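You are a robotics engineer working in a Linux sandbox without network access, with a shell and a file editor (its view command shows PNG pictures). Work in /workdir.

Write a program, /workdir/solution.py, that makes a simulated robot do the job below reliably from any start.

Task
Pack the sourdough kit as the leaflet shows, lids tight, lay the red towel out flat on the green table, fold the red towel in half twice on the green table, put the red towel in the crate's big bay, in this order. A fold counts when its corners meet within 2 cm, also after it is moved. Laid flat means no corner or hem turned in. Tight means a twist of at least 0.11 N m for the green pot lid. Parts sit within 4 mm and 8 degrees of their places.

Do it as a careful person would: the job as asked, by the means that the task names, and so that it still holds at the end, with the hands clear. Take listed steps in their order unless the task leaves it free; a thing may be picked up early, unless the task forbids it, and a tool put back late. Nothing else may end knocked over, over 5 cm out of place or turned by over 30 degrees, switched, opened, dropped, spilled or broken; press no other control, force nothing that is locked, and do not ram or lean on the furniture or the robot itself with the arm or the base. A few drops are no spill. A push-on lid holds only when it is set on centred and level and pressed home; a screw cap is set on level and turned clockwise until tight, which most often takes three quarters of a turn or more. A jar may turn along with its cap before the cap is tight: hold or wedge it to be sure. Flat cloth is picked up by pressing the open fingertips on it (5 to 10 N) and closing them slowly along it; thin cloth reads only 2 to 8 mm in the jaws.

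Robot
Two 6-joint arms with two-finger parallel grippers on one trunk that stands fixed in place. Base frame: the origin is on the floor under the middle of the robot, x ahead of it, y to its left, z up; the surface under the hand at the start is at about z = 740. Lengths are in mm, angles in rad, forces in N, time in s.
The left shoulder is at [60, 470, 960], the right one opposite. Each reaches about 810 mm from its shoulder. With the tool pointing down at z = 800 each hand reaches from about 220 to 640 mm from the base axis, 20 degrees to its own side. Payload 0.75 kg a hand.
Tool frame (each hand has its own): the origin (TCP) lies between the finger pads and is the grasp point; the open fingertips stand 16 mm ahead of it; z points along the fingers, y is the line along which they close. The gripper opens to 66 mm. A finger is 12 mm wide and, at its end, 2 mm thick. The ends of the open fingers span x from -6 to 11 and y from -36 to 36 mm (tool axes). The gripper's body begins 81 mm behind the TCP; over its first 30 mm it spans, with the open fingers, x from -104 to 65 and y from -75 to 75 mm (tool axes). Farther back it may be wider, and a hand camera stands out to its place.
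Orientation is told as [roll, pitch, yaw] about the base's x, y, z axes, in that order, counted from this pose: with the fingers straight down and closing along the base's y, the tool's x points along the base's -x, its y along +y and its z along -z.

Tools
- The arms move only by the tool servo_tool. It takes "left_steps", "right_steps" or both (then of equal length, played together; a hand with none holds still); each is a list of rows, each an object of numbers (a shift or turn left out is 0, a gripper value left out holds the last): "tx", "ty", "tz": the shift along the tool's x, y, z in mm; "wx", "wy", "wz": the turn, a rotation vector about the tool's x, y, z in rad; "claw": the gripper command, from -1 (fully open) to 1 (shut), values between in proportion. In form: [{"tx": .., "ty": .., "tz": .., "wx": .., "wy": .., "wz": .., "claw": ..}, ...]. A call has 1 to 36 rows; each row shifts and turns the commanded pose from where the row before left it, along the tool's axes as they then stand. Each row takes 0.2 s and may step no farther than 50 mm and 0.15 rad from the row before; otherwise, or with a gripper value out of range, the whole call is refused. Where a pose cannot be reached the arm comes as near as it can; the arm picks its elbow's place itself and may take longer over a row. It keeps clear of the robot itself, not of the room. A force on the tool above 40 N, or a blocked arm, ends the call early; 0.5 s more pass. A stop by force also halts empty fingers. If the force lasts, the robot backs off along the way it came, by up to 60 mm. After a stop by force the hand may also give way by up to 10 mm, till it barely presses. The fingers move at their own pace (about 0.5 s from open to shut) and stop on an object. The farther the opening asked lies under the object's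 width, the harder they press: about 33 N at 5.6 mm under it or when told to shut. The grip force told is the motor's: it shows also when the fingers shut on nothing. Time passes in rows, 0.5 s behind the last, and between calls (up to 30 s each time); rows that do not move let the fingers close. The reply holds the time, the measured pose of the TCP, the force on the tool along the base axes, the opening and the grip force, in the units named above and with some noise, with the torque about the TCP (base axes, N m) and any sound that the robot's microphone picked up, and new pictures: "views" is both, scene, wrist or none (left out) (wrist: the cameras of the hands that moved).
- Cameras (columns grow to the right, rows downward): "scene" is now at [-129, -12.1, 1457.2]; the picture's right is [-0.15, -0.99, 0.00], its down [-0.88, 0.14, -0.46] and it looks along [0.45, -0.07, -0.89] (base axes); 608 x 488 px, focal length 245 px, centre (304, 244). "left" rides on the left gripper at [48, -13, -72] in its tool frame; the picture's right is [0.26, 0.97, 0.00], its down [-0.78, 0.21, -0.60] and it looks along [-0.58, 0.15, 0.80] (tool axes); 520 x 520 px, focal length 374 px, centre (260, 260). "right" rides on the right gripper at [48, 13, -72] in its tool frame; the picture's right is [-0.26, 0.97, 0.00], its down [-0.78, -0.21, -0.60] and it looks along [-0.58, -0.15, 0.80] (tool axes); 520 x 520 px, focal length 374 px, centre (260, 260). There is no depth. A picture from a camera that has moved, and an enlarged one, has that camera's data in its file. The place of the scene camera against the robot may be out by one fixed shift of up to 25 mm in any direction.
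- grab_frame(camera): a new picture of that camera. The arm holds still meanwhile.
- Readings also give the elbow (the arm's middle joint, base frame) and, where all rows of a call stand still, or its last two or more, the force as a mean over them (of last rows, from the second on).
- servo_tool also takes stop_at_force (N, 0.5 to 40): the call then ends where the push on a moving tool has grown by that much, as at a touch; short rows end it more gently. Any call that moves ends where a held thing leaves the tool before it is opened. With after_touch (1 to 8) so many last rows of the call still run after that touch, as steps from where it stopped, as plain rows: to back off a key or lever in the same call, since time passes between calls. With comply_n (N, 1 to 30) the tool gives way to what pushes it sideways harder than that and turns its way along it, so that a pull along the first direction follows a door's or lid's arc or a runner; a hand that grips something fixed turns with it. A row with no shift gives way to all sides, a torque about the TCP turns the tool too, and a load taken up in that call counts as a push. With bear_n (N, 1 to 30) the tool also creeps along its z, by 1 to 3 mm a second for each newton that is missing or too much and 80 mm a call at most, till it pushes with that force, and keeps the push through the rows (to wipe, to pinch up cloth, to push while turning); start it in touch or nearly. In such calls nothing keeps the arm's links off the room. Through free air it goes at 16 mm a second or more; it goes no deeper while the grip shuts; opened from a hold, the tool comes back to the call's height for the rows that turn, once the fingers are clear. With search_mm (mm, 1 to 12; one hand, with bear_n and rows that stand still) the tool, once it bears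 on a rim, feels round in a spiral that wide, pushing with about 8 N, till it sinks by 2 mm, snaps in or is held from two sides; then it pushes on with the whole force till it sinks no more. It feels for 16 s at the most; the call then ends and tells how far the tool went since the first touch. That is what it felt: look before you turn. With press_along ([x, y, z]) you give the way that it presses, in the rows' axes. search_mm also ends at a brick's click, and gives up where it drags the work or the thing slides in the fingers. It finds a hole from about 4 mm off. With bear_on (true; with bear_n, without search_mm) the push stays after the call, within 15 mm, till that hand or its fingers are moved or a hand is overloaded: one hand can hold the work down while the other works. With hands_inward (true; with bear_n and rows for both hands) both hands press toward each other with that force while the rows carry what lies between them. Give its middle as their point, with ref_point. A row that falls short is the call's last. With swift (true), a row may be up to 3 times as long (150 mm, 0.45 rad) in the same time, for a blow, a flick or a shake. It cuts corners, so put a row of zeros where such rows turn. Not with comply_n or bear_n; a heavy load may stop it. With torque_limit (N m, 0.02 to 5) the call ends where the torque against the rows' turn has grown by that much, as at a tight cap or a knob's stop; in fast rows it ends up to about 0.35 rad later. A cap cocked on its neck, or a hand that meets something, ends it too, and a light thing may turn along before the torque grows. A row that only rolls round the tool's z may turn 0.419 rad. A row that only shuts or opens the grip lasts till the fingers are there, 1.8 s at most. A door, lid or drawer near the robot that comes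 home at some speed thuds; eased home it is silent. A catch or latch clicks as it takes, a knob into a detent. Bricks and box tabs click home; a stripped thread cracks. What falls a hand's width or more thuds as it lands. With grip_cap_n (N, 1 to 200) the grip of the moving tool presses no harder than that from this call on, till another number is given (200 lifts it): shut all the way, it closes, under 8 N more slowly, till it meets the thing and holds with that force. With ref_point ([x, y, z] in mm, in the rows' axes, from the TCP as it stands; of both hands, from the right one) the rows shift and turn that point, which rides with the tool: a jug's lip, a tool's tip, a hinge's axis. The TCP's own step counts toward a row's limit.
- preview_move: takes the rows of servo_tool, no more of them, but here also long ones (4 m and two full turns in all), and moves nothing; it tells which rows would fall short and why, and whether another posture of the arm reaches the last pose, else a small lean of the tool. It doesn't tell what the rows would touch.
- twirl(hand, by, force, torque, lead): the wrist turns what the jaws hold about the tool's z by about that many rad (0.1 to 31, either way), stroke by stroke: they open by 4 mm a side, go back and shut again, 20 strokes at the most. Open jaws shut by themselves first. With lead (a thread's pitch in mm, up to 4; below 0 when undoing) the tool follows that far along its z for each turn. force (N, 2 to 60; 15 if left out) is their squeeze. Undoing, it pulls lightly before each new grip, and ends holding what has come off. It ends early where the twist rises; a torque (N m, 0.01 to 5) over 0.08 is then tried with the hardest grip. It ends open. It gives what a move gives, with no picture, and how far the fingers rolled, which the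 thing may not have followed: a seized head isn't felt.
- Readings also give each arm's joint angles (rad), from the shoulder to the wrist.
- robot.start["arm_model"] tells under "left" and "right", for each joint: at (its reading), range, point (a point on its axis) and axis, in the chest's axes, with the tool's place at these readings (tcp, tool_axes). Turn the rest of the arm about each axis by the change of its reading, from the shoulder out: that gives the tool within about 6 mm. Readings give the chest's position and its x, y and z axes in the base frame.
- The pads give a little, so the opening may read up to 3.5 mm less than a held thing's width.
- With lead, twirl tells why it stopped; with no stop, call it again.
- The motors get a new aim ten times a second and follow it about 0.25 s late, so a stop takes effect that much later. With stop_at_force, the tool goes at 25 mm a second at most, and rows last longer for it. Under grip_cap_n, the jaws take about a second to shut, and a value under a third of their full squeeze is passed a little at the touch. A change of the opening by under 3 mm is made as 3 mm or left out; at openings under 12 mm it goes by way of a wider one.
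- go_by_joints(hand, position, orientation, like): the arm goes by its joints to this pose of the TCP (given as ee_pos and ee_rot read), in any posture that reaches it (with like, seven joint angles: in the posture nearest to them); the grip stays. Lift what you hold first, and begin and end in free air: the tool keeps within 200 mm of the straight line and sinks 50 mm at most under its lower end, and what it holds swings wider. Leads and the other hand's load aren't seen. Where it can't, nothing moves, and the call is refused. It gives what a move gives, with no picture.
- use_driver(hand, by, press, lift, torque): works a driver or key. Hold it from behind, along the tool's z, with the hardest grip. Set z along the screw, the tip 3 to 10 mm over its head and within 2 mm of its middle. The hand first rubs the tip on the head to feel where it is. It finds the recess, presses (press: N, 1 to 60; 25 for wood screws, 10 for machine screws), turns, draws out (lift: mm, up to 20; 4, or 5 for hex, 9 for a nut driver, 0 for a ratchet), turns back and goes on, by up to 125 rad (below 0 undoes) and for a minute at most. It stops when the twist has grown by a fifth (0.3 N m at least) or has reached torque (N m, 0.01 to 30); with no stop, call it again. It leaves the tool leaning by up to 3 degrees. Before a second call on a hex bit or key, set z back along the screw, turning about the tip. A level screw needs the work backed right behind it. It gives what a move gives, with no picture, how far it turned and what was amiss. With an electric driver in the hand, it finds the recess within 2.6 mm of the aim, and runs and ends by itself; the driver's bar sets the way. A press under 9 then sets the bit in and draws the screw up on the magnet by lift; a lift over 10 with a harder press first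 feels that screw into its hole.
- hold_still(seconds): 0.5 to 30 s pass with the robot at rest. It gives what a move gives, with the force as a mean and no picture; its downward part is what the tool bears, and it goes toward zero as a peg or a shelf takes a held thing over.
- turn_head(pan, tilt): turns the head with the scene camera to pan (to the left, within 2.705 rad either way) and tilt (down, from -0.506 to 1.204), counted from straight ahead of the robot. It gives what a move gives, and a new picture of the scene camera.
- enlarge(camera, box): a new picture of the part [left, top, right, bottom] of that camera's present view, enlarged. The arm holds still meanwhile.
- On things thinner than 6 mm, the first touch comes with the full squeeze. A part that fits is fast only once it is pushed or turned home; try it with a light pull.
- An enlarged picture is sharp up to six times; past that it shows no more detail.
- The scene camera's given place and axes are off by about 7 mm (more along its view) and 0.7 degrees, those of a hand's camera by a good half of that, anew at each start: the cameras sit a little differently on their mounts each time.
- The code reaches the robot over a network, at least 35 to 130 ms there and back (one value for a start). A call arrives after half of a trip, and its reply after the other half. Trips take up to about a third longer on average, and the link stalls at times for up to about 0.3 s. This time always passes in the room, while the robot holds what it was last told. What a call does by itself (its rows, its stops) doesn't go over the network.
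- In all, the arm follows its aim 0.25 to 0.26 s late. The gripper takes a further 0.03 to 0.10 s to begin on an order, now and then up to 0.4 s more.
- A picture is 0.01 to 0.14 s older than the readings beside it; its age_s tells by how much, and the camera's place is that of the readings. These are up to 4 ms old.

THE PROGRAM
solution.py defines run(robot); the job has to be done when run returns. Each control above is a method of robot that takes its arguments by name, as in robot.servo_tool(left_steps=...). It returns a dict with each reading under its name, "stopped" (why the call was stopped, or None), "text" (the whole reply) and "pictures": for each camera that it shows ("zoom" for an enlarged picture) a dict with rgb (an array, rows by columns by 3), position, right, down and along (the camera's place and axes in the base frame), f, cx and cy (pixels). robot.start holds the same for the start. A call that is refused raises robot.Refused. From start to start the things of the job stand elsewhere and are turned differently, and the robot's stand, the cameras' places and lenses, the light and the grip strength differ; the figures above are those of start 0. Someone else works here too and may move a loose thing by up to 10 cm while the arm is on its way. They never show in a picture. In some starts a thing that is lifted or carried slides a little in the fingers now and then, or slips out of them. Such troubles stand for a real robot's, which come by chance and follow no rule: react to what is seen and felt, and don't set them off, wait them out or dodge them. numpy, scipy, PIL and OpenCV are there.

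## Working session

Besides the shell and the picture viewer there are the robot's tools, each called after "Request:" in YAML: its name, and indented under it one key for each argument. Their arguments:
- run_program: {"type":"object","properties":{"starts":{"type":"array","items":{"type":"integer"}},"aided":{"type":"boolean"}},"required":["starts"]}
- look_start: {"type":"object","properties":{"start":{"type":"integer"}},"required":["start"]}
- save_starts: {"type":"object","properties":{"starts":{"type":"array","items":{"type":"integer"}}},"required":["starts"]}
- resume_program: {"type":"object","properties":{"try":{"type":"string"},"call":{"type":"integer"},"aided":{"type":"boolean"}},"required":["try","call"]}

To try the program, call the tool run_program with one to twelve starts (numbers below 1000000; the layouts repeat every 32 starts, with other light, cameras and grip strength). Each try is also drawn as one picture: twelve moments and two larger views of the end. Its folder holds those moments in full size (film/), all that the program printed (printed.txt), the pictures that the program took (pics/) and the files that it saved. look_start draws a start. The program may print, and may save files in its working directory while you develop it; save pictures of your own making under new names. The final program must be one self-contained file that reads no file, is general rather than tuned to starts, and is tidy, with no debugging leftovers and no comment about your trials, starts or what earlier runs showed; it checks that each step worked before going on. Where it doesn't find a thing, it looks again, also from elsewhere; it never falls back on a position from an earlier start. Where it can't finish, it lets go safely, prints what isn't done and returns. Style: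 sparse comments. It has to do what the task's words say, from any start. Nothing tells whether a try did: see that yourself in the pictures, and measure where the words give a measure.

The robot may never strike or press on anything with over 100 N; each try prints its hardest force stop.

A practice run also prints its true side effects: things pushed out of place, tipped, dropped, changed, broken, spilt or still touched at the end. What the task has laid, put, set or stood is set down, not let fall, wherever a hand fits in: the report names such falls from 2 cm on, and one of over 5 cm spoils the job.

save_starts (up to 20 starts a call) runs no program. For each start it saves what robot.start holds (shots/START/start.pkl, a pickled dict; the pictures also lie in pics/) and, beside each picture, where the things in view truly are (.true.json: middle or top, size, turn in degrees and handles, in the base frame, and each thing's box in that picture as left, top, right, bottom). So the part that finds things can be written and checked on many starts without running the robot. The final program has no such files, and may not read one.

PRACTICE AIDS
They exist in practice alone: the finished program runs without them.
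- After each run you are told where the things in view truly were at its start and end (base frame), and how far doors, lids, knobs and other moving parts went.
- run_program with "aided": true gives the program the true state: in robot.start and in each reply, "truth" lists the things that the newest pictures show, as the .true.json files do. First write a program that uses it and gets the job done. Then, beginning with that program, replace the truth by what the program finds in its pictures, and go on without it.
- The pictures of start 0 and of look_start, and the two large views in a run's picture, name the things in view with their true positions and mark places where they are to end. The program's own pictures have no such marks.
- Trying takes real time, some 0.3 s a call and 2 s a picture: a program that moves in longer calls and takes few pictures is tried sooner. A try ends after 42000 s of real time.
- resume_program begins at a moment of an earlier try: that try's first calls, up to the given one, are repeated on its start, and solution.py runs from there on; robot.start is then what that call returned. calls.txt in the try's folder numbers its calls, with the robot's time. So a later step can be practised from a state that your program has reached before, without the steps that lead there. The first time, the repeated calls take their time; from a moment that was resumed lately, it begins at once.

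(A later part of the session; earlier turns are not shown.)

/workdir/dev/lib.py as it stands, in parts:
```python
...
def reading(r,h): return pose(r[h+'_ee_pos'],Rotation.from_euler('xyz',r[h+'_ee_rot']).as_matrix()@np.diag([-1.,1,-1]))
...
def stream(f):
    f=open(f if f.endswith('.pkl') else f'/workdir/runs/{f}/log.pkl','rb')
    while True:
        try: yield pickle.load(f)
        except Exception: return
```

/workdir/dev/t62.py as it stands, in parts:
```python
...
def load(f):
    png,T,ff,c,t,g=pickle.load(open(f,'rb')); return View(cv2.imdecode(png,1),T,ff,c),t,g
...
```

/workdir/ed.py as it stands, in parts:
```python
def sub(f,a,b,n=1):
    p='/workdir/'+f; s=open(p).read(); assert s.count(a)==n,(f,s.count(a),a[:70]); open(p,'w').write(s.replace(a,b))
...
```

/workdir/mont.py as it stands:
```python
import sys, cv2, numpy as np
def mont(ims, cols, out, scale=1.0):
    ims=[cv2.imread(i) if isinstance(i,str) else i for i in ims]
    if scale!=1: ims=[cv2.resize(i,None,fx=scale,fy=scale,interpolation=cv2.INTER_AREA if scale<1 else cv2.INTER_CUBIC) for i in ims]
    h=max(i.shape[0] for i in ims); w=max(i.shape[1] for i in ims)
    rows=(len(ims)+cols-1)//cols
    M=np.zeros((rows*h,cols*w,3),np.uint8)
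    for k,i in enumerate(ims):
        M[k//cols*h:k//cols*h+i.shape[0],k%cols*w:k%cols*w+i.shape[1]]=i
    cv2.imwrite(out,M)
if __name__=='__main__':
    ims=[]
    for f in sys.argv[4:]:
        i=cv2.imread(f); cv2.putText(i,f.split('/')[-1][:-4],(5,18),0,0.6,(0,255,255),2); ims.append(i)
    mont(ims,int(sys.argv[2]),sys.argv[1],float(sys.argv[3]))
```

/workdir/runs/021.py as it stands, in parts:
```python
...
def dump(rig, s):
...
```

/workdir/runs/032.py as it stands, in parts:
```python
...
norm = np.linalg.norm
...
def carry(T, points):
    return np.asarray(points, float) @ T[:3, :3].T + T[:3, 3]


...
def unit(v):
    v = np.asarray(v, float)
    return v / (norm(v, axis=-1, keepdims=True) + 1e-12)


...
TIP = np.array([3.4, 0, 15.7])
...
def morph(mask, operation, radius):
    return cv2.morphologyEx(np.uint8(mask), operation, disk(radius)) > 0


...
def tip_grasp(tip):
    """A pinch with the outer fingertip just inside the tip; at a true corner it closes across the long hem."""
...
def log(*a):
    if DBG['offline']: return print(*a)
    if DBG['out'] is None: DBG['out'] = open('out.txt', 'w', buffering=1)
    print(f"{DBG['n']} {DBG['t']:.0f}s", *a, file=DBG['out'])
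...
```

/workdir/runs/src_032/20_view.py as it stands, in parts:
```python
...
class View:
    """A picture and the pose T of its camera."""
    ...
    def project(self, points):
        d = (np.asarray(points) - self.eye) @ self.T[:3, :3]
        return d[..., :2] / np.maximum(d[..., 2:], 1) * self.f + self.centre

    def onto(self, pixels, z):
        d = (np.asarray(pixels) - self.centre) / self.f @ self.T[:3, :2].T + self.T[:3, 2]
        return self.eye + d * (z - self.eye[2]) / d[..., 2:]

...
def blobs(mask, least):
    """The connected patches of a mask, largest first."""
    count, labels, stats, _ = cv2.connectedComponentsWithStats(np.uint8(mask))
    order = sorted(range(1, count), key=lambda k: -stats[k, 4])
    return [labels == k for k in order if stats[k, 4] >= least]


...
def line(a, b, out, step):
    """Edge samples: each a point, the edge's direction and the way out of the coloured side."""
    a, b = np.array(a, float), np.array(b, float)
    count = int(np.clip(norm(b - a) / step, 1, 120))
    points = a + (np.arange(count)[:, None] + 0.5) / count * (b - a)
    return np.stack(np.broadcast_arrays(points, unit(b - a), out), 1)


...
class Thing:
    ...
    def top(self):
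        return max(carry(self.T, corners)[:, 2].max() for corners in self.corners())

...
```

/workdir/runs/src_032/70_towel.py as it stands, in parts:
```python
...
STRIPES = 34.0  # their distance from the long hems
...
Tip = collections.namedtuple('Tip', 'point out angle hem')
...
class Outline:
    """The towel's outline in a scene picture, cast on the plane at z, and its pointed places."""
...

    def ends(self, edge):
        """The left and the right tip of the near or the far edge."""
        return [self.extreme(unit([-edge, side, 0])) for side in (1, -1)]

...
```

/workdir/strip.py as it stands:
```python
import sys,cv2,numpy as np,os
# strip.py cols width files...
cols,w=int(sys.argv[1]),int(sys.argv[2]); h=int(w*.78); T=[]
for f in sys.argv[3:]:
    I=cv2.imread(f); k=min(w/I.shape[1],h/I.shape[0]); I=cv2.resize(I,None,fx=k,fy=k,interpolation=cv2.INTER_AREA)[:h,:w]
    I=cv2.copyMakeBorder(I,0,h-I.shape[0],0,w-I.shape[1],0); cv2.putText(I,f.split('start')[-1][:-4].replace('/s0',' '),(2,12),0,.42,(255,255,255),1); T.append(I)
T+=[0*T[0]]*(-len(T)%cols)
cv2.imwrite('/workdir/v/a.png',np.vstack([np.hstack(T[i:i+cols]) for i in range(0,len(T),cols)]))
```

```bash
cd /workdir && R=runs/031_start55; python3 strip.py 3 560 $R/s0881_look.jpg $R/s0891_lifted.jpg $R/s0910_look.jpg $R/s0922_lifted.jpg $R/s0929_laid.jpg $R/s0934_look.jpg; sed -n 200,340p src/50_scene.py
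```

```text
        self.rig.park()
        view = self.look_around()
        self.find_clutter(view)
        if handled in self.packed:
            self.check_seat(view, handled)
        wanted = [part for part in self.pots + self.lids + [self.brush, self.scraper] if part not in self.packed]
        for part in wanted:
            self.find_part(view, part)
        align(view, {part: LOOSE for part in wanted if part.T is not None}, self.known)
        self.find_rest(view)
        show('survey', view, self.known + [self.table], self.known)  #DBG

    def search(self):
        """Looks for the parts that the scene camera misses through the hands' cameras."""
        for (x, y), arm in itertools.product(((300, 330), (270, 60), (480, 220), (480, 520)), self.rig.arms):
            missing = [part for part in self.parts if part.T is None]
            if not missing:
                return
            spot = np.array([x, arm.sign * y, 1030])
            self.rig.park([other for other in self.rig.arms if other is not arm])
            arm.go(reaching(arm, spot, downward(arm.radial(spot))), rest=2)
            view = arm.picture()
            Fingers(arm.width).mask(view)
            view.T = arm.tool @ arm.mount
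            for part in missing:
                self.find_part(view, part)
            show('search', view, self.known, self.known)  #DBG

    def sight(self, arm, target=None, view=None):
        """Looks through the hand's camera: places what it holds and the target, and learns the arm's errors.

        Returns the share of each thing's outline that was seen."""
        view = view or arm.picture()
        view.T = arm.mount
        Fingers(arm.width).mask(view)
        held = self.check_hold(arm, view) if arm.load and arm.load.is_round else 0
        expected, slopes = arm.camera_model()
        doubt = slopes @ arm.doubt @ slopes.T + spread(.3, .3, .3, .08, .08, .08)
        others = self.known
        marks = [thing for thing in others if all(a.load is not thing for a in self.rig.arms)]
        view.T, reaches = expected, (6, 4, 2.5, 2)
        if np.trace(doubt[3:, 3:]) > (0.8 * DEG) ** 2 or np.trace(doubt[:3, :3]) > 4 ** 2:
            aim(view, marks, others, 88, range(-9, 10, 3))
            aim(view, marks, others, 16, range(-2, 3))
            reaches = (20, 14, 10, 8) + reaches
        elif target is self.crate or target is self.rest:
            self.best_place(view, target, [target.T], 30)
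        elif target is not None:
            self.find_part(view, target, [view.project(target.middle)])
            if target.T is None:
                show('lost', view)  #DBG
                raise Trouble(f'the {target.name} is no longer where it was')
        loose = {thing: LOOSE if thing is target else spread(1.5, 1.5, 1, 1, 1, .1) if thing in self.packed else STILL
                 for thing in marks}
        found, left = align(view, {**loose, self.table: spread(.4, .4, .3, 0, 0, .03)}, others, doubt, reaches, expected)
        change = gap(expected, view.T)
        if max(found.values()) > 0.6 and change @ np.linalg.solve(doubt, change) < 40:
            gain = arm.doubt @ slopes.T @ np.linalg.inv(doubt)
            arm.errors += gain @ change
            arm.doubt -= gain @ (doubt - left) @ gain.T
            arm.doubt[6:9, 6:9] += 0.02 * np.eye(3)
        log('  sight', arm.side, tw(change), 'chi %.1f' % (change @ np.linalg.solve(doubt, change)), 'held %.2f' % held, {t.name: round(float(f), 1) for t, f in found.items() if f > 0 or t is target})  #DBG
        if arm.load:
            arm.load.T, found[arm.load] = arm.tool @ arm.hold, held
        if target is not None:
            seen = arm.tool @ arm.mount @ inverse(view.T) @ target.T
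            target.T = shifted(target.T, (seen[:3, 3] - target.foot) * (1, 1, 0))
        show(arm.side, view, others + [self.table], others)  #DBG
        self.follow_crate()
        return found

    def check_hold(self, arm, view):
        """Finds how a round part sits in the fingers, where it may have slid or pivoted."""
        part, fits = arm.load, []
        pivoted = [pose(PAD, spin(angle * DEG * Y)) @ pose(-PAD) @ arm.hold for angle in range(-24, 25, 3)]
        for poses in ([arm.hold], pivoted):
            slide(view, part, poses, np.array([[x, 0, z] for x in range(-8, 9) for z in range(-8, 11)]))
            found = align(view, {part: spread(2, 1, 2, 2, 3, 1)}, reaches=(7, 5, 3, 2, 2), any_edge=True)[0][part]
            fits.append((found, part.T))
        found, hold = max(fits, key=first)
        part.T = hold; log('  hold', part.name, '%.2f' % found, tw(gap(arm.hold, part.T)), '%.2f %.2f' % (fits[0][0], fits[1][0])); show('hold', view, [part])  #DBG
        if found > 0.6:
            arm.hold = hold
        part.T = arm.tool @ arm.hold
        return found

    def follow_moved_crate(self):
        """Finds the crate again near its last place, while an arm may hide some of it."""
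        guesses = [self.crate.T @ pose(R=spin(angle * DEG * Z)) for angle in range(-30, 31, 3)]
        if self.best_place(self.overview(), self.crate, guesses, 120) < 0.3:
            raise Trouble('the crate is not in view')
        self.follow_crate()

    def check_blade(self, arm):
        """Finds from the scene camera how the scraper sits in the fingers; tells whether enough of it shows."""
        part, fits = arm.load, []
        part.T = arm.tool @ arm.hold
        view = self.rig.overview(part.middle + [[-20, -20, -20], [20, 20, 20]], 1400)
        axes = np.kron(np.eye(2), part.T[:3, :3])
        for angle in range(-30, 31, 10):
            part.T = arm.tool @ pose(PAD, spin(angle * DEG * Y)) @ pose(-PAD) @ arm.hold
            found = align(view, {part: axes @ spread(6, .3, 6, .1, 8, .1) @ axes.T}, reaches=(20, 14, 9, 6, 4, 2.5))[0][part]
            fits.append((found - abs(angle) / 250, inverse(arm.tool) @ part.T))
        found, hold = max(fits, key=first)
        part.T = arm.tool @ hold; log('  blade', '%.2f' % found, tw(gap(arm.hold, hold))); show('blade', view, [part])  #DBG
        if found > 0.35:
            arm.hold = hold
        part.T = arm.tool @ arm.hold
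        truth(part)  #DBG
        return found > 0.35

    def calibrate(self):
        """Shows each hand's camera the things on its side from several poses."""
        parts = np.mean([part.foot for part in self.parts if part.T is not None], 0)
        marks = {self.rig.left: parts, self.rig.right: carry(self.crate.T, -80 * Y)}
        stations = []
        for turn, lean, back, z in ((0, 0, 150, 1010), (-60, 0, 120, 930), (0, 28, 190, 920), (60, 0, 120, 930)):
            goals = {}
            for arm, mark in marks.items():
                yaw = arm.radial(mark) + turn * DEG
                spot = (mark - back * heading(yaw) - arm.shoulder)[:2]
                spot = arm.shoulder[:2] + unit(spot) * np.clip(norm(spot), 240 + 3 * lean, 430)
                goals[arm] = pose([*spot, z], downward(bearing(mark[:2] - spot + 40 * heading(yaw)[:2]), lean * DEG))
            self.rig.go(goals, rest=2)
            stations.append((self.rig.reply, {arm: arm.picture() for arm in marks}))
        for arm in marks:
            arm.find_mount([views[arm] for _, views in stations])
        for self.rig.reply, views in stations:
            for arm, view in views.items():
                self.sight(arm, view=view)
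        self.recentre()

    def recentre(self):
        """A shift that both arms seem to have is the scene camera's."""
        offset = np.mean([arm.errors[6:9] for arm in self.rig.arms], 0) * (1, 1, 0)
        for arm in self.rig.arms:
            arm.errors[6:9] -= offset
        for thing in [self.rig.head, self.table] + self.known:
            thing.T = shifted(thing.T, -offset)
        self.survey()
        gauge(self)  #DBG
```

View /workdir/v/a.png

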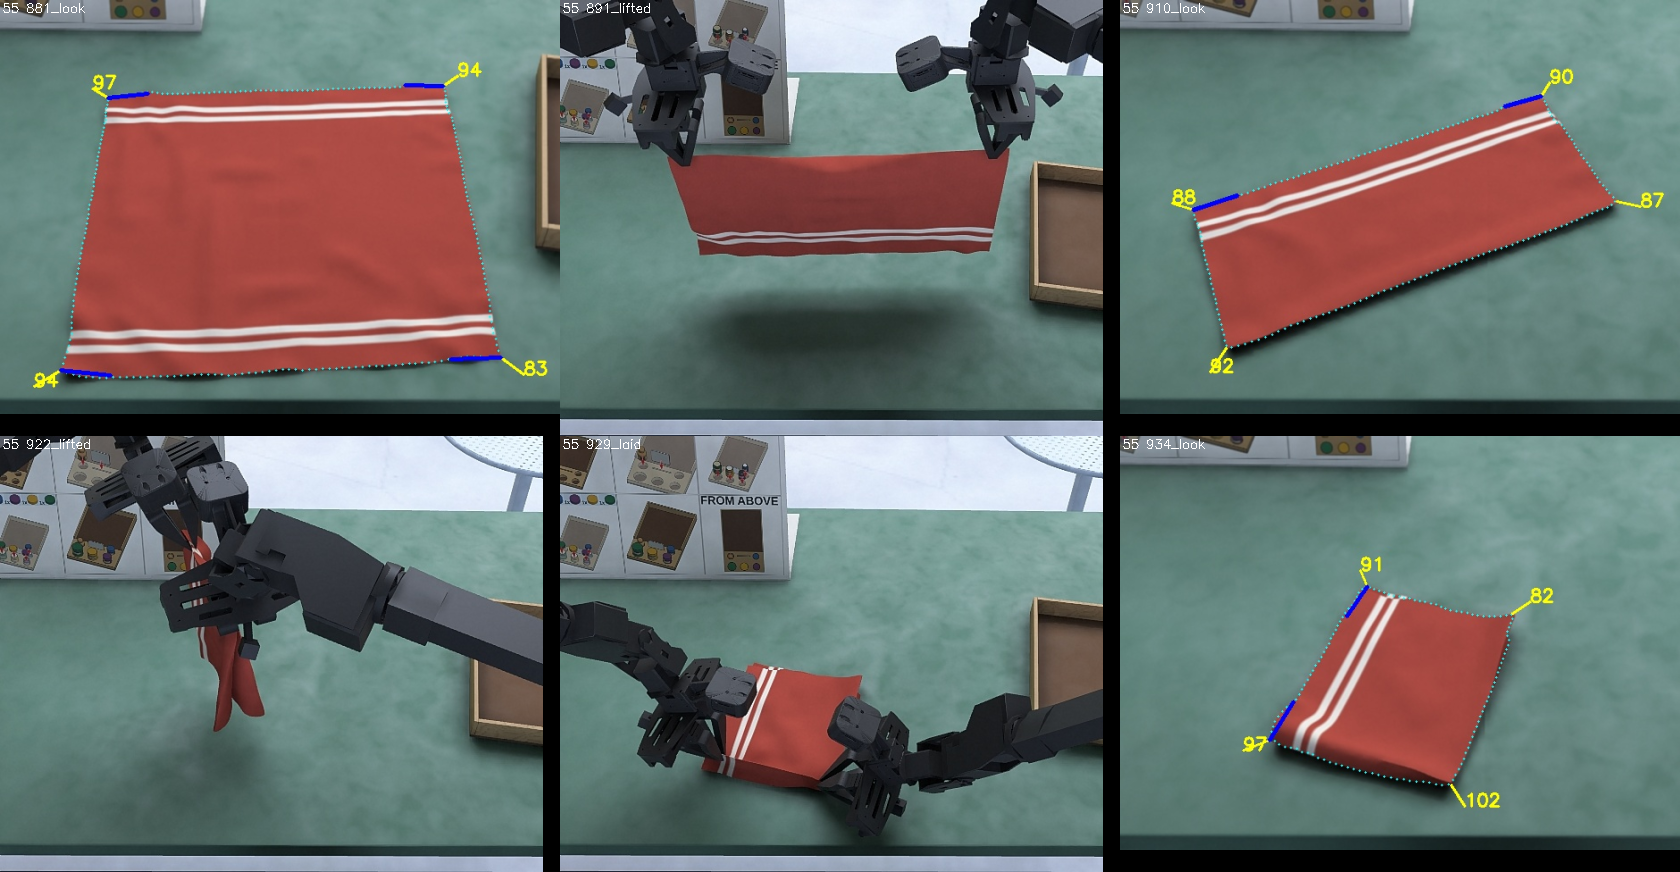

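```bash
cd /workdir && cat seg.sh pics.sh; for s in 1 10 14 19 24 25 33 42 46 51 56 57; do echo -n "$s: "; grep -E "CHECKPOINT aside|NEATEN|span " runs/032_start$s/out.txt | awk '{ if ($3=="span") printf "%s:%d ", $1, $5; else printf "%s:%s ", $1, substr($3,1,1)}' | cut -c1-260; echo; done
```

```text
# seg.sh run_start from to [width]
grep -vE "lower|  find" runs/$1/out.txt | awk -v a=$2 -v b=$3 '$1+0>=a && $1+0<=b' | sed "s/  */ /g; s/\.0\([],]\)/\1/g; s/'//g; s/ {}//" | cut -c1-${4:-200}
# pics.sh run_start from to
ls runs/$1/s[0-9]*.jpg | awk -v a=$2 -v b=$3 -F'/s' '{n=$NF+0; if(n>=a && n<=b) print $0}'
1: 117:C 154:456 174:337 204:342 235:329 270:485 290:295 337:225 375:455 395:315 406:N 435:N 459:N 483:N 

10: 75:C 108:464 129:342 140:N 196:N 344:C 374:297 402:291 431:270 462:345 482:315 501:N 526:N 

14: 115:C 144:373 165:250 188:348 199:N 226:N 248:N 290:N 312:N 336:N 358:N 400:N 436:484 457:361 476:229 506:439 526:328 537:N 

19: 57:C 93:487 115:362 138:318 161:393 183:362 205:273 229:393 253:356 283:349 314:N 358:N 

24: 97:C 126:351 148:290 172:346 183:N 232:278 260:286 279:245 305:357 325:296 363:476 383:349 402:N 429:N 471:N 510:C 

25: 55:C 86:443 106:346 145:483 166:355 177:N 219:N 259:N 301:N 344:N 466:C 494:248 

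33: 95:C 132:450 152:344 163:N 198:N 232:N 282:N 327:N 370:N 395:N 438:N 473:429 497:387 537:475 568:384 588:214 

42: 75:C 110:472 130:357 150:232 175:339 194:299 231:488 251:350 262:N 304:N 476:C 508:274 

46: 114:C 143:395 164:263 190:475 209:262 234:437 253:302 264:N 291:N 338:N 388:N 412:N 447:N 482:N 519:N 554:499 573:342 

51: 55:C 87:477 109:363 129:251 160:442 181:334 218:473 254:461 287:402 319:390 356:438 392:469 413:333 424:N 469:N 

56: 93:C 123:371 143:280 166:400 177:N 229:414 249:339 281:406 304:303 315:N 342:N 367:N 400:N 425:N 459:N 491:N 

57: 54:C 86:405 107:247 131:453 150:319 161:N 203:N 246:N 362:C 395:359 414:323 434:N 479:N 527:N 
```

```bash
cd /workdir && python3 strip.py 7 280 $(bash pics.sh 032_start51 55 430 | head -42); bash seg.sh 032_start51 160 290 150 | grep -vE "moved|CLOTH" | head -50
```

```text
160 242s span 452.7097591580183 442.26278823384763
162 242s look area 0.305 flaw 15.5 [126.5 189.9 406.2 230.1] [[632, 60], [780, -57], [792, 348], [628, 186]] [([792, 341], 46), ([598, 169], 65), ([61
162 242s length 228.74664352602042 [ 426.8 311.4 1152.9]
166 250s look area 0.472 flaw 30.5 [149.1 273.5 475.6 256.7] [[405, 12], [603, -176], [603, 298], [387, 160]] [([608, 298], 71), ([569, 306], 104), ([
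171 257s look area 0.492 flaw 23.5 [154.2 265.6 453.3 269.5] [[399, -4], [591, -188], [644, 261], [399, 149]] [([653, 220], 139), ([648, 254], 102), (
176 267s pinch left [429.9 137.1 742. ] lean 0 [-5.3 -3.6 -0.6] 2.7 50.0 9
181 275s span 353.8803885749339 334.47737924027894
183 275s look area 0.278 flaw 26.0 [ 70.9 247.5 312. 208.3] [[584, 291], [786, 149], [796, 460], [617, 354]] [([796, 462], 55), ([553, 270], 77), ([78
183 275s length 244.77088016383732 [ 413. -77. 1147.5]
187 283s look area 0.352 flaw 30.3 [358.8 203.7 134.8 227.5] [[570, -29], [632, 164], [546, 268], [322, 229]] [([613, 244], 90), ([571, 273], 118), ([
194 297s look area 0.379 flaw 56.1 [208.2 214.1 266.4 356.3] [[579, 25], [780, -48], [788, 217], [435, 175]] [([788, 215], 82), ([458, 73], 75), ([560
194 297s length 440.0903003557278 [ 388.7 76.8 1280.4]
198 304s look area 0.416 flaw 176.1 [ 8.4 174.6 673.7 656.9] [[315, 82], [348, -89], [950, 214], [307, 79]] [([787, 150], 87), ([774, 178], 89), ([432
200 304s look area 0.418 flaw 188.7 [ 10. 176.2 690.5 668.4] [[317, 82], [344, -91], [961, 219], [307, 79]] [([787, 150], 95), ([775, 178], 91), ([432
205 316s pinch right [320.5 46.7 742. ] lean 0 [-3.2 1.1 -0.9] 2.4 50.0 9
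218 332s span 483.1100870373549 473.52822643074535
220 332s look area 0.148 flaw 16.2 [ 38.8 167.8 250.1 198.2] [[630, 39], [781, -34], [788, 215], [652, 71]] [([788, 212], 37), ([608, 47], 55), ([781,
220 332s length 225.279927304823 [ 428. 326.1 1155.9]
224 340s look area 0.341 flaw 13.7 [104.6 255.1 419.6 234.5] [[393, 37], [591, -122], [609, 296], [450, 124]] [([620, -110], 59), ([611, 315], 56), ([
231 353s look area 0.366 flaw 26.2 [148. 259.3 199.2 341.1] [[523, 18], [782, 17], [788, 216], [454, 149]] [([788, 212], 79), ([456, 74], 54), ([476, 
231 353s length 442.0618650432997 [ 386.3 76.6 1283.4]
235 361s look area 0.383 flaw 95.6 [213.5 476.7 82.4 332. ] [[266, -87], [705, 97], [682, 176], [358, 104]] [([774, 178], 100), ([428, 147], 81), ([25
237 361s look area 0.383 flaw 95.5 [213.9 477. 82.3 329.6] [[266, -87], [706, 98], [681, 176], [359, 104]] [([787, 151], 92), ([775, 178], 98), ([428,
242 373s pinch right [305.9 68.9 742. ] lean 14 [-3.2 2.5 1.1] 2.7 50.0 9
254 388s span 472.0237961086319 461.4645163990864
256 388s look area 0.197 flaw 14.1 [ 62. 185.5 296.2 217.5] [[613, 24], [780, -55], [789, 240], [643, 78]] [([789, 251], 24), ([608, 45], 87), ([779, 
256 388s length 225.78496829926974 [ 428.9 322.7 1155.9]
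260 397s look area 0.351 flaw 17.3 [302. 277.2 461.8 58.7] [[384, 35], [597, -141], [605, 319], [573, 270]] [([613, 307], 61), ([579, 297], 123), ([38
267 410s look area 0.378 flaw 50.6 [159.5 247.9 218. 350.3] [[536, 19], [781, -12], [788, 205], [442, 149]] [([788, 201], 81), ([470, 40], 123), ([598
267 410s length 428.87983119141427 [ 384.4 73.5 1283.2]
271 418s look area 0.338 flaw 137.9 [126.7 162.3 683.4 450.2] [[350, 46], [287, -103], [896, 207], [455, 117]] [([775, 143], 57), ([755, 175], 87), ([
273 418s look area 0.338 flaw 137.9 [124.2 167.2 688.5 451.8] [[350, 46], [282, -105], [896, 207], [453, 116]] [([756, 175], 87), ([421, 137], 71), ([
278 430s pinch right [316.8 23.6 742. ] lean 0 [-2.8 2.7 0.9] 4.2 50.0 9
287 442s span 413.9307418742534 402.9516171645565
289 442s look area 0.199 flaw 12.5 [ 26. 212.1 281.7 237.4] [[595, 41], [780, -61], [789, 219], [613, 60]] [([788, 218], 47), ([565, 21], 38), ([781, 
289 442s length 253.22370301390845 [ 429. 290.3 1149.1]
```

View /workdir/v/a.png

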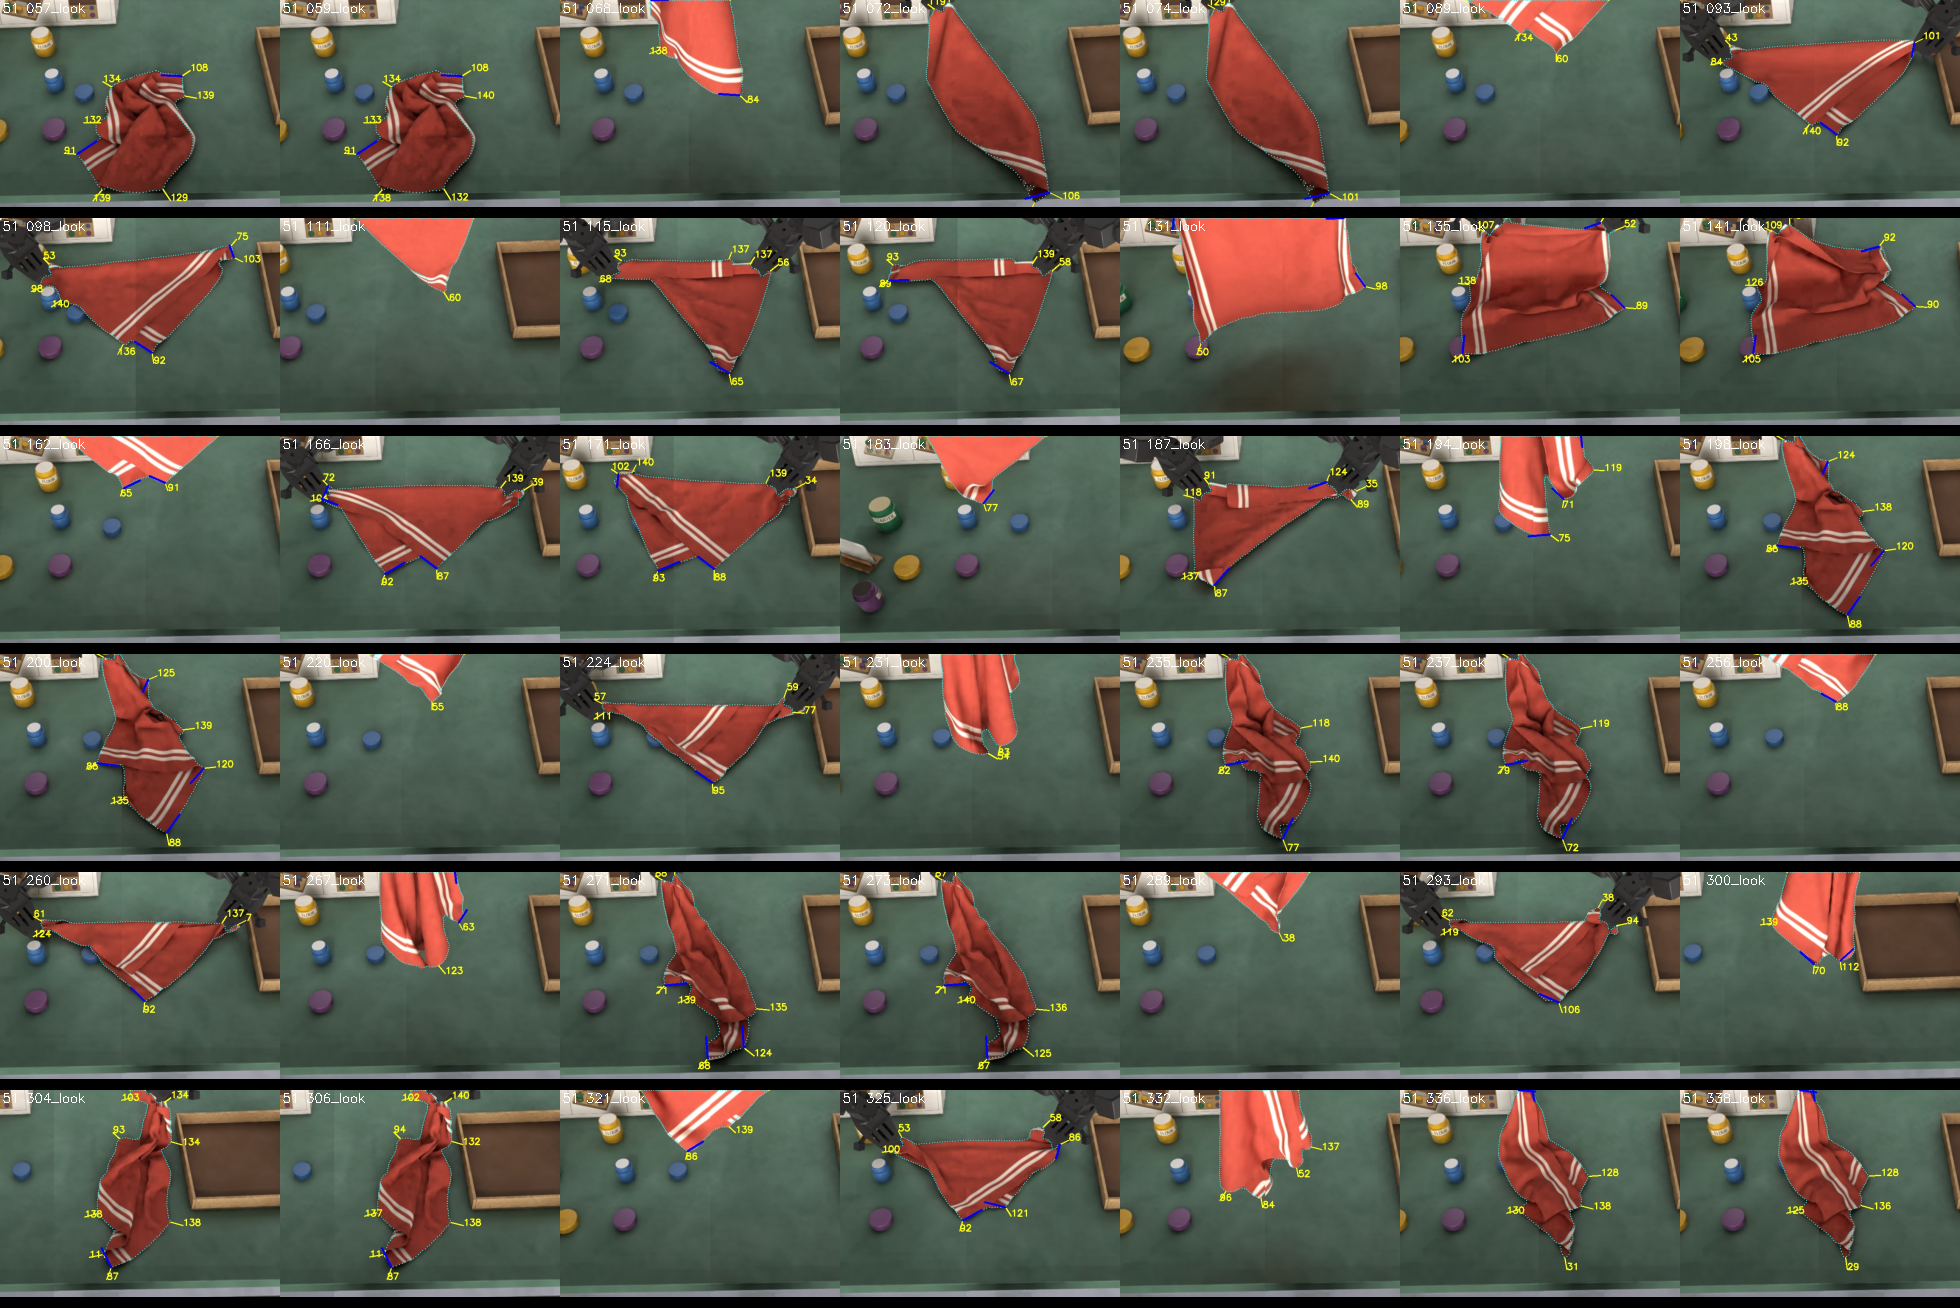

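```bash
cd /workdir && cat > dev/t70.py <<'E'
# looks taken right after a trail (one or two hands holding)
import glob,re,sys,pickle
out=[]
for d in sorted(glob.glob('/workdir/runs/03[12]_start*'))+sorted(glob.glob('/workdir/runs/02[678]_start*')):
    try: L=open(d+'/out.txt').read().splitlines()
    except: continue
    want=False; span=0
    for l in L:
        w=l.split()
        if len(w)<3: continue
        if w[2]=='span': span=float(w[4])
        if w[2]=='length': want=True
        elif w[2]=='look' and want:
            out.append((d,int(w[0]),span)); want=False; span=0
pickle.dump(out,open('/workdir/dev/trails.pkl','wb')); print(len(out))
E
python3 dev/t70.py; python3 - <<'E'
import pickle,os
T=pickle.load(open('/workdir/dev/trails.pkl','rb'))
f=[f"{d}/s{n:04d}_look.jpg" for d,n,s in T if d.endswith(('032_start1','032_start19','032_start42','032_start46','032_start24','032_start10'))]
print(len(f)); os.system('cd /workdir; python3 strip.py 9 220 '+' '.join(f[:63]))
E
cat dev/lib.py | head -40
```

```text
536
72
import os,sys,glob,json,pickle,time
sys.path.insert(0,'/workdir')
from mont import mont
for f in sorted(glob.glob('/workdir/src/*.py'))+['/workdir/dev/dbg.py']: exec(compile(open(f).read(),f,'exec'))
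np.set_printoptions(precision=2,suppress=True,linewidth=200)
def pic(f):
    j=json.load(open(f[:-4]+'.json')); j['rgb']=cv2.imread(f)[:,:,::-1].copy(); return j
def vw(f):
    j=pic(f); return View(j['rgb'],camera_pose(j),j['f'],(j['cx'],j['cy']))
def tw(g): return g*[1,1,1,1/DEG,1/DEG,1/DEG]
def reading(r,h): return pose(r[h+'_ee_pos'],Rotation.from_euler('xyz',r[h+'_ee_rot']).as_matrix()@np.diag([-1.,1,-1]))
def truthT(t):
    if 'top' in t: return standing(t['top'])
    return standing(t['centre'],t['yaw']*DEG,t['foot_top_z'][0])
DBG['offline']=True
def stream(f):
    f=open(f if f.endswith('.pkl') else f'/workdir/runs/{f}/log.pkl','rb')
    while True:
        try: yield pickle.load(f)
        except Exception: return
```

View /workdir/v/a.png

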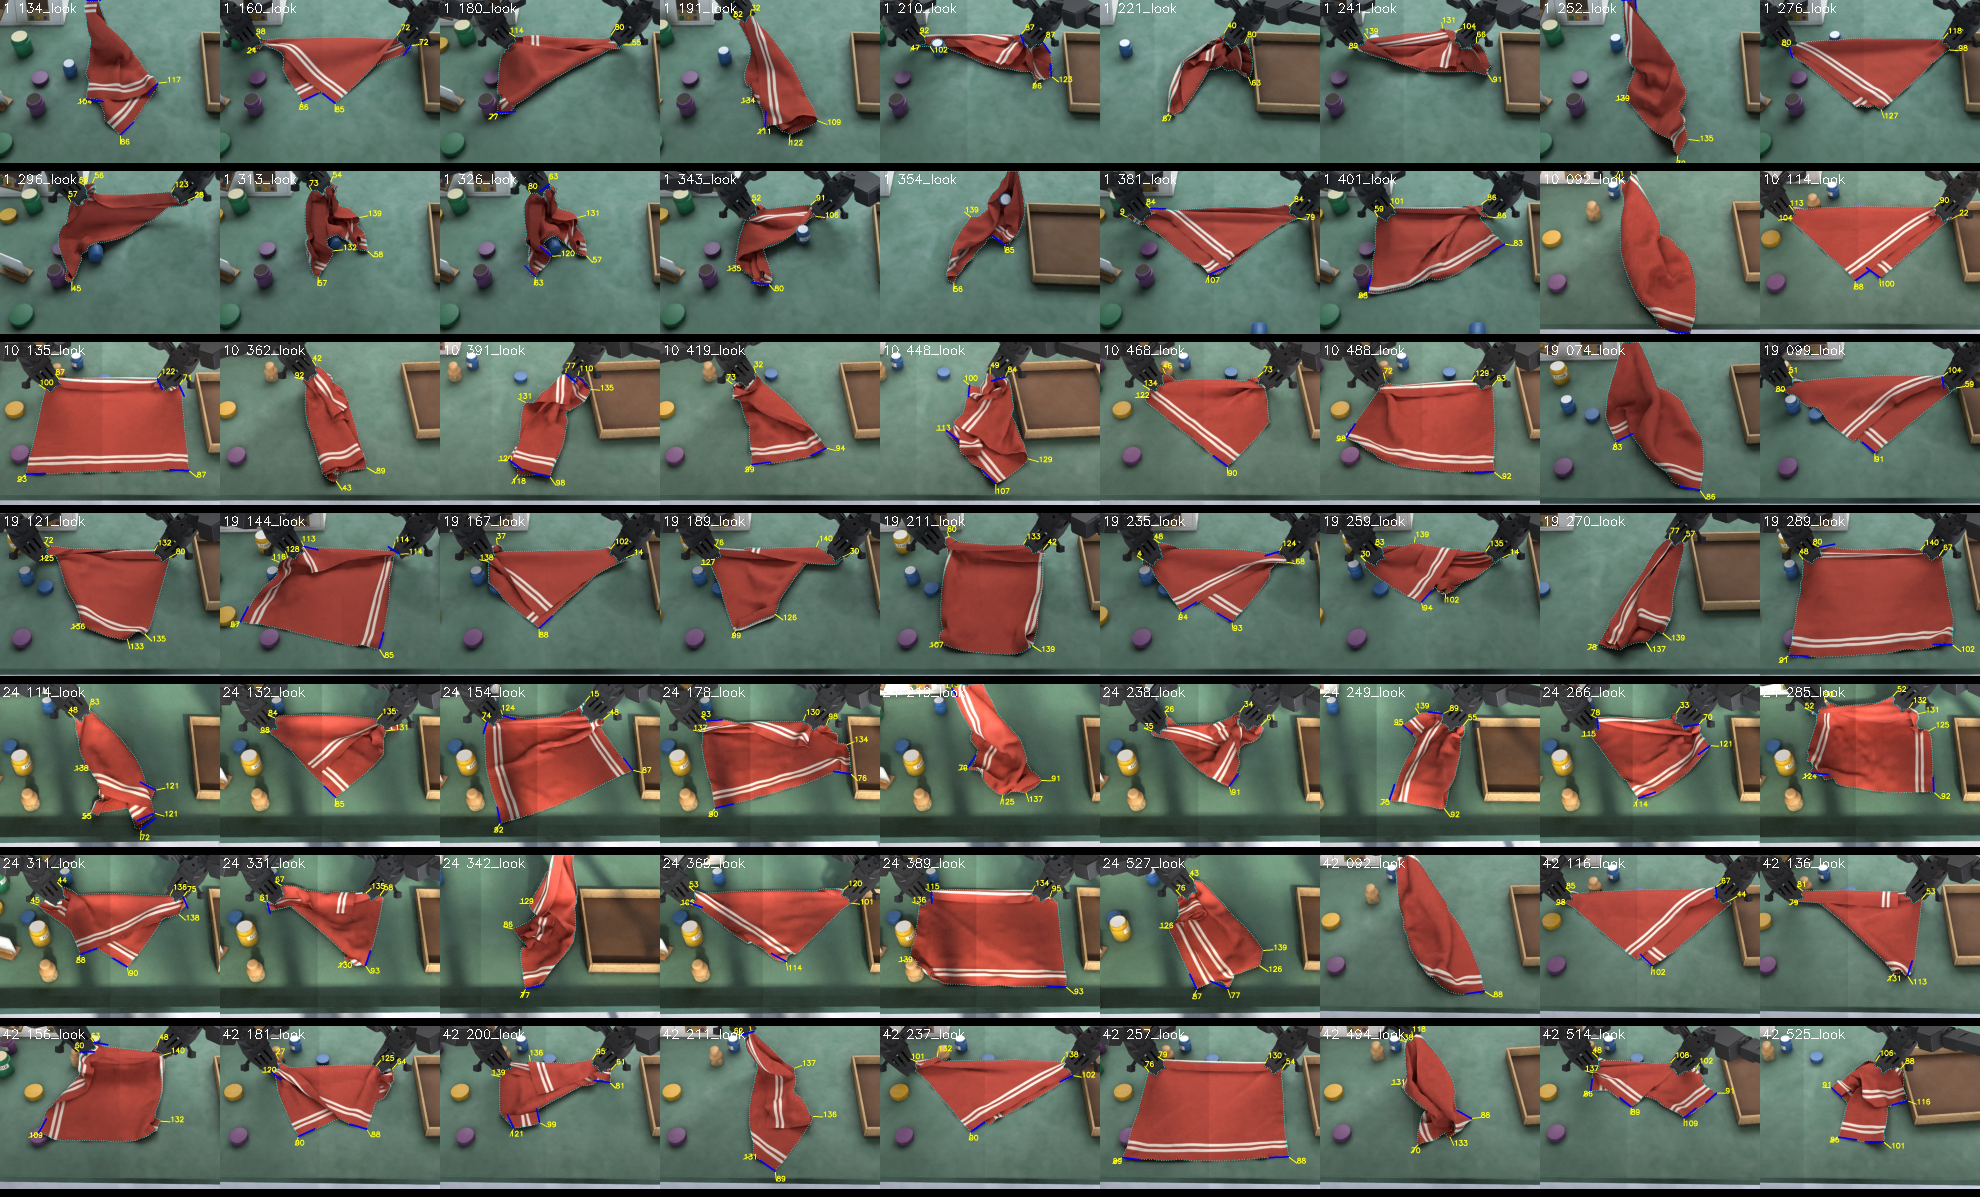

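```bash
cd /workdir && grep -n "def blobs" -A8 src/20_view.py; cat ed.py; python3 - <<'E'
from ed import *
sub('src/70_towel.py','''    def ends(self, edge):
''','''    def hem_end(self, hold):
        """The corner at the other end of the long hem that is held at that point, if its stripes show that it lies on top."""
        start, contour = self.view.onto(self.view.project(hold), self.points[0, 2]), np.float32(self.points[:, :2])
        for patch in blobs(morph(self.stripes, cv2.MORPH_CLOSE, 7), 1500):
            points = self.view.onto(np.argwhere(patch)[:, ::-1], start[2])
            far = norm(points - start, axis=1)
            end = points[far > far.max() - 5].mean(0)
            hem = unit(points[far > far.max() - 100].mean(0) - end)
            if np.ptp(far) > 170 and far.min() < 130 and norm(end - hold) > 250 and hem @ unit(start - end) > 0.75:
                side = min(np.cross(hem, (Z, -Z)), key=lambda side: cv2.pointPolygonTest(contour, (end + 70 * hem + 50 * side)[:2], True))
                corner = Tip(end + STRIPES * side - 2 * hem, unit(side - hem), np.pi / 2, hem)
                return corner if cv2.pointPolygonTest(contour, corner.point[:2], True) > -12 else corner._replace(point=end + 12 * side)

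    def ends(self, edge):
''')
E
cat > dev/t71.py <<'E'
from lib import *
T=[t for t in pickle.load(open('trails.pkl','rb')) if any(a in t[0] for a in sys.argv[1:])]
ims=[];cache={};n_all=0
for d,n,span in T:
    if d not in cache: cache={d:list(stream(d+'/log.pkl'))}
    L=cache[d]
    try: png,Tc,f,c,tr,g=pickle.load(open(f'{d}/v{n:04d}.pkl','rb'))
    except Exception: continue
    v=View(cv2.imdecode(png,1),Tc,f,c); o=Outline(v); n_all+=1
    r=next(x[2] for x in L[n-1::-1] if 'left_ee_pos' in x[2])
    I=np.uint8(v.rgb[...,::-1]).copy(); hit=False
    for h in ('left','right'):
        if not 0.8<r[h+'_grip_width']<15: continue
        hold=carry(reading(r,h),TIP); t=o.hem_end(hold)
        if t is None: continue
        C=np.array(tr['own_corners'])+(g if g is not None else 0); k=norm((C-t.point)[:,:2],axis=1).argmin(); kh=norm(C-hold,axis=1).argmin()
        print(d[-11:],n,h[0],int(span),'err %.0f'%norm((C[k]-t.point)[:2]),(k,kh),'hold %.0f'%norm(C[kh]-hold),'d %.0f'%norm(t.point-hold),end=' | ')
        G=tip_grasp(t); a,b=v.project(np.array([G.point-25*G.way,G.point+25*G.way])); cv2.line(I,tuple(map(int,a)),tuple(map(int,b)),(0,255,255),5); cv2.circle(I,tuple(map(int,a)),8,(255,0,0),-1); hit=True
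    if hit or span>370:
        x=int(np.clip(v.project(o.points).mean(0)[0]-330,0,max(I.shape[1]-660,0))); cv2.imwrite(f'/tmp/s{len(ims):04d}_h.jpg',I[:,x:x+660]); ims.append(f'/tmp/s{len(ims):04d}_h.jpg')
print(n_all,len(ims))
S=[cv2.resize(cv2.imread(f),(220,170)) for f in ims[:72]]; S+=[S[0]*0]*(-len(S)%9)
cv2.imwrite('/workdir/v/a.png',np.vstack([np.hstack(S[i:i+9]) for i in range(0,len(S),9)]))
E
cd dev && OMP_NUM_THREADS=1 python3 t71.py 032_ | sed 's/np.int64//g; s/32_start//g'
```

```text
73:def blobs(mask, least):
74-    """The connected patches of a mask, largest first."""
75-    count, labels, stats, _ = cv2.connectedComponentsWithStats(np.uint8(mask))
76-    order = sorted(range(1, count), key=lambda k: -stats[k, 4])
77-    return [labels == k for k in order if stats[k, 4] >= least]
78-
79-
80-# ---------------------------------------------------------------- shapes
81-
def sub(f,a,b,n=1):
    p='/workdir/'+f; s=open(p).read(); assert s.count(a)==n,(f,s.count(a),a[:70]); open(p,'w').write(s.replace(a,b))
def between(f,a,b,new):
    p='/workdir/'+f; s=open(p).read(); assert s.count(a)==1,(f,s.count(a),a); i=s.index(a); j=s.index(b,i+1) if b else len(s); open(p,'w').write(s[:i]+new+s[j:])
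/01 160 l 456 err 3 ((0), (3)) hold 20 d 317 | /01 191 l 0 err 10 ((1), (2)) hold 30 d 302 | /01 241 l 329 err 103 ((1), (2)) hold 17 d 266 | /01 241 r 329 err 58 ((2), (1)) hold 39 d 259 | /01 276 l 485 err 3 ((1), (2)) hold 18 d 356 | /01 381 l 455 err 5 ((3), (0)) hold 59 d 295 | /01 401 r 315 err 20 ((0), (2)) hold 33 d 401 | 010 114 r 464 err 4 ((2), (1)) hold 32 d 326 | 010 135 l 342 err 66 ((1), (2)) hold 22 d 298 | 010 135 r 342 err 92 ((2), (1)) hold 33 d 259 | 010 448 r 270 err 5 ((1), (3)) hold 91 d 320 | 010 468 l 345 err 3 ((2), (1)) hold 32 d 335 | 014 150 r 373 err 6 ((2), (1)) hold 56 d 293 | 014 171 l 250 err 2 ((3), (0)) hold 21 d 322 | 014 194 l 348 err 51 ((3), (0)) hold 23 d 329 | 014 442 r 484 err 19 ((1), (2)) hold 23 d 339 | 014 512 l 439 err 7 ((1), (2)) hold 6 d 344 | 019 99 r 487 err 8 ((2), (1)) hold 25 d 329 | 019 144 r 318 err 1 ((3), (0)) hold 23 d 301 | 019 167 l 393 err 2 ((2), (1)) hold 45 d 262 | 019 211 r 273 err 34 ((2), (1)) hold 22 d 293 | 019 235 r 393 err 8 ((2), (1)) hold 22 d 346 | 019 270 r 0 err 19 ((3), (0)) hold 24 d 346 | 019 289 l 349 err 64 ((0), (3)) hold 14 d 304 | 019 289 r 349 err 54 ((3), (0)) hold 25 d 329 | 024 132 r 351 err 74 ((2), (1)) hold 44 d 269 | 024 154 l 290 err 3 ((3), (0)) hold 18 d 306 | 024 249 r 0 err 12 ((0), (3)) hold 23 d 296 | 024 266 r 286 err 6 ((1), (3)) hold 22 d 268 | 024 311 r 357 err 2 ((2), (1)) hold 22 d 324 | 024 369 l 476 err 5 ((1), (2)) hold 25 d 353 | 024 389 l 349 err 60 ((1), (2)) hold 23 d 301 | 024 389 r 349 err 67 ((2), (1)) hold 27 d 315 | 024 527 l 0 err 16 ((1), (3)) hold 81 d 301 | 025 92 r 443 err 5 ((2), (1)) hold 25 d 343 | 025 151 l 483 err 9 ((1), (2)) hold 18 d 341 | 033 138 r 450 err 12 ((2), (1)) hold 23 d 334 | 033 543 r 475 err 27 ((3), (0)) hold 27 d 326 | 042 116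 r 472 err 7 ((2), (1)) hold 25 d 322 | 042 237 r 488 err 4 ((1), (2)) hold 27 d 351 | 046 149 r 395 err 8 ((2), (1)) hold 26 d 317 | 046 170 l 263 err 1 ((3), (0)) hold 15 d 303 | 046 196 l 475 err 4 ((3), (0)) hold 17 d 323 | 046 215 l 262 err 5 ((0), (3)) hold 17 d 268 | 046 215 r 262 err 8 ((1), (2)) hold 19 d 257 | 046 240 l 437 err 3 ((0), (3)) hold 18 d 326 | 051 93 r 477 err 7 ((2), (1)) hold 21 d 317 | 051 135 l 251 err 4 ((2), (1)) hold 28 d 271 | 051 166 l 442 err 2 ((2), (1)) hold 26 d 337 | 051 325 r 390 err 3 ((1), (2)) hold 62 d 292 | 051 336 l 0 err 11 ((3), (0)) hold 22 d 268 | 051 362 r 438 err 7 ((1), (2)) hold 16 d 335 | 051 373 r 0 err 64 ((1), (2)) hold 19 d 280 | 051 398 r 469 err 8 ((1), (2)) hold 10 d 340 | 056 129 l 371 err 43 ((0), (3)) hold 62 d 341 | 056 149 l 280 err 3 ((3), (0)) hold 18 d 298 | 056 172 l 400 err 33 ((2), (0)) hold 19 d 461 | 056 172 r 400 err 21 ((0), (2)) hold 137 d 372 | 056 235 l 414 err 6 ((2), (1)) hold 24 d 321 | 056 287 r 406 err 4 ((1), (2)) hold 29 d 254 | 057 92 l 405 err 94 ((1), (3)) hold 54 d 316 | 057 92 r 405 err 10 ((3), (1)) hold 23 d 394 | 057 113 l 247 err 1 ((3), (0)) hold 16 d 301 | 057 113 r 247 err 2 ((2), (1)) hold 39 d 286 | 057 137 l 453 err 2 ((3), (0)) hold 17 d 334 | 057 401 r 359 err 2 ((2), (1)) hold 20 d 331 | 140 65
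```

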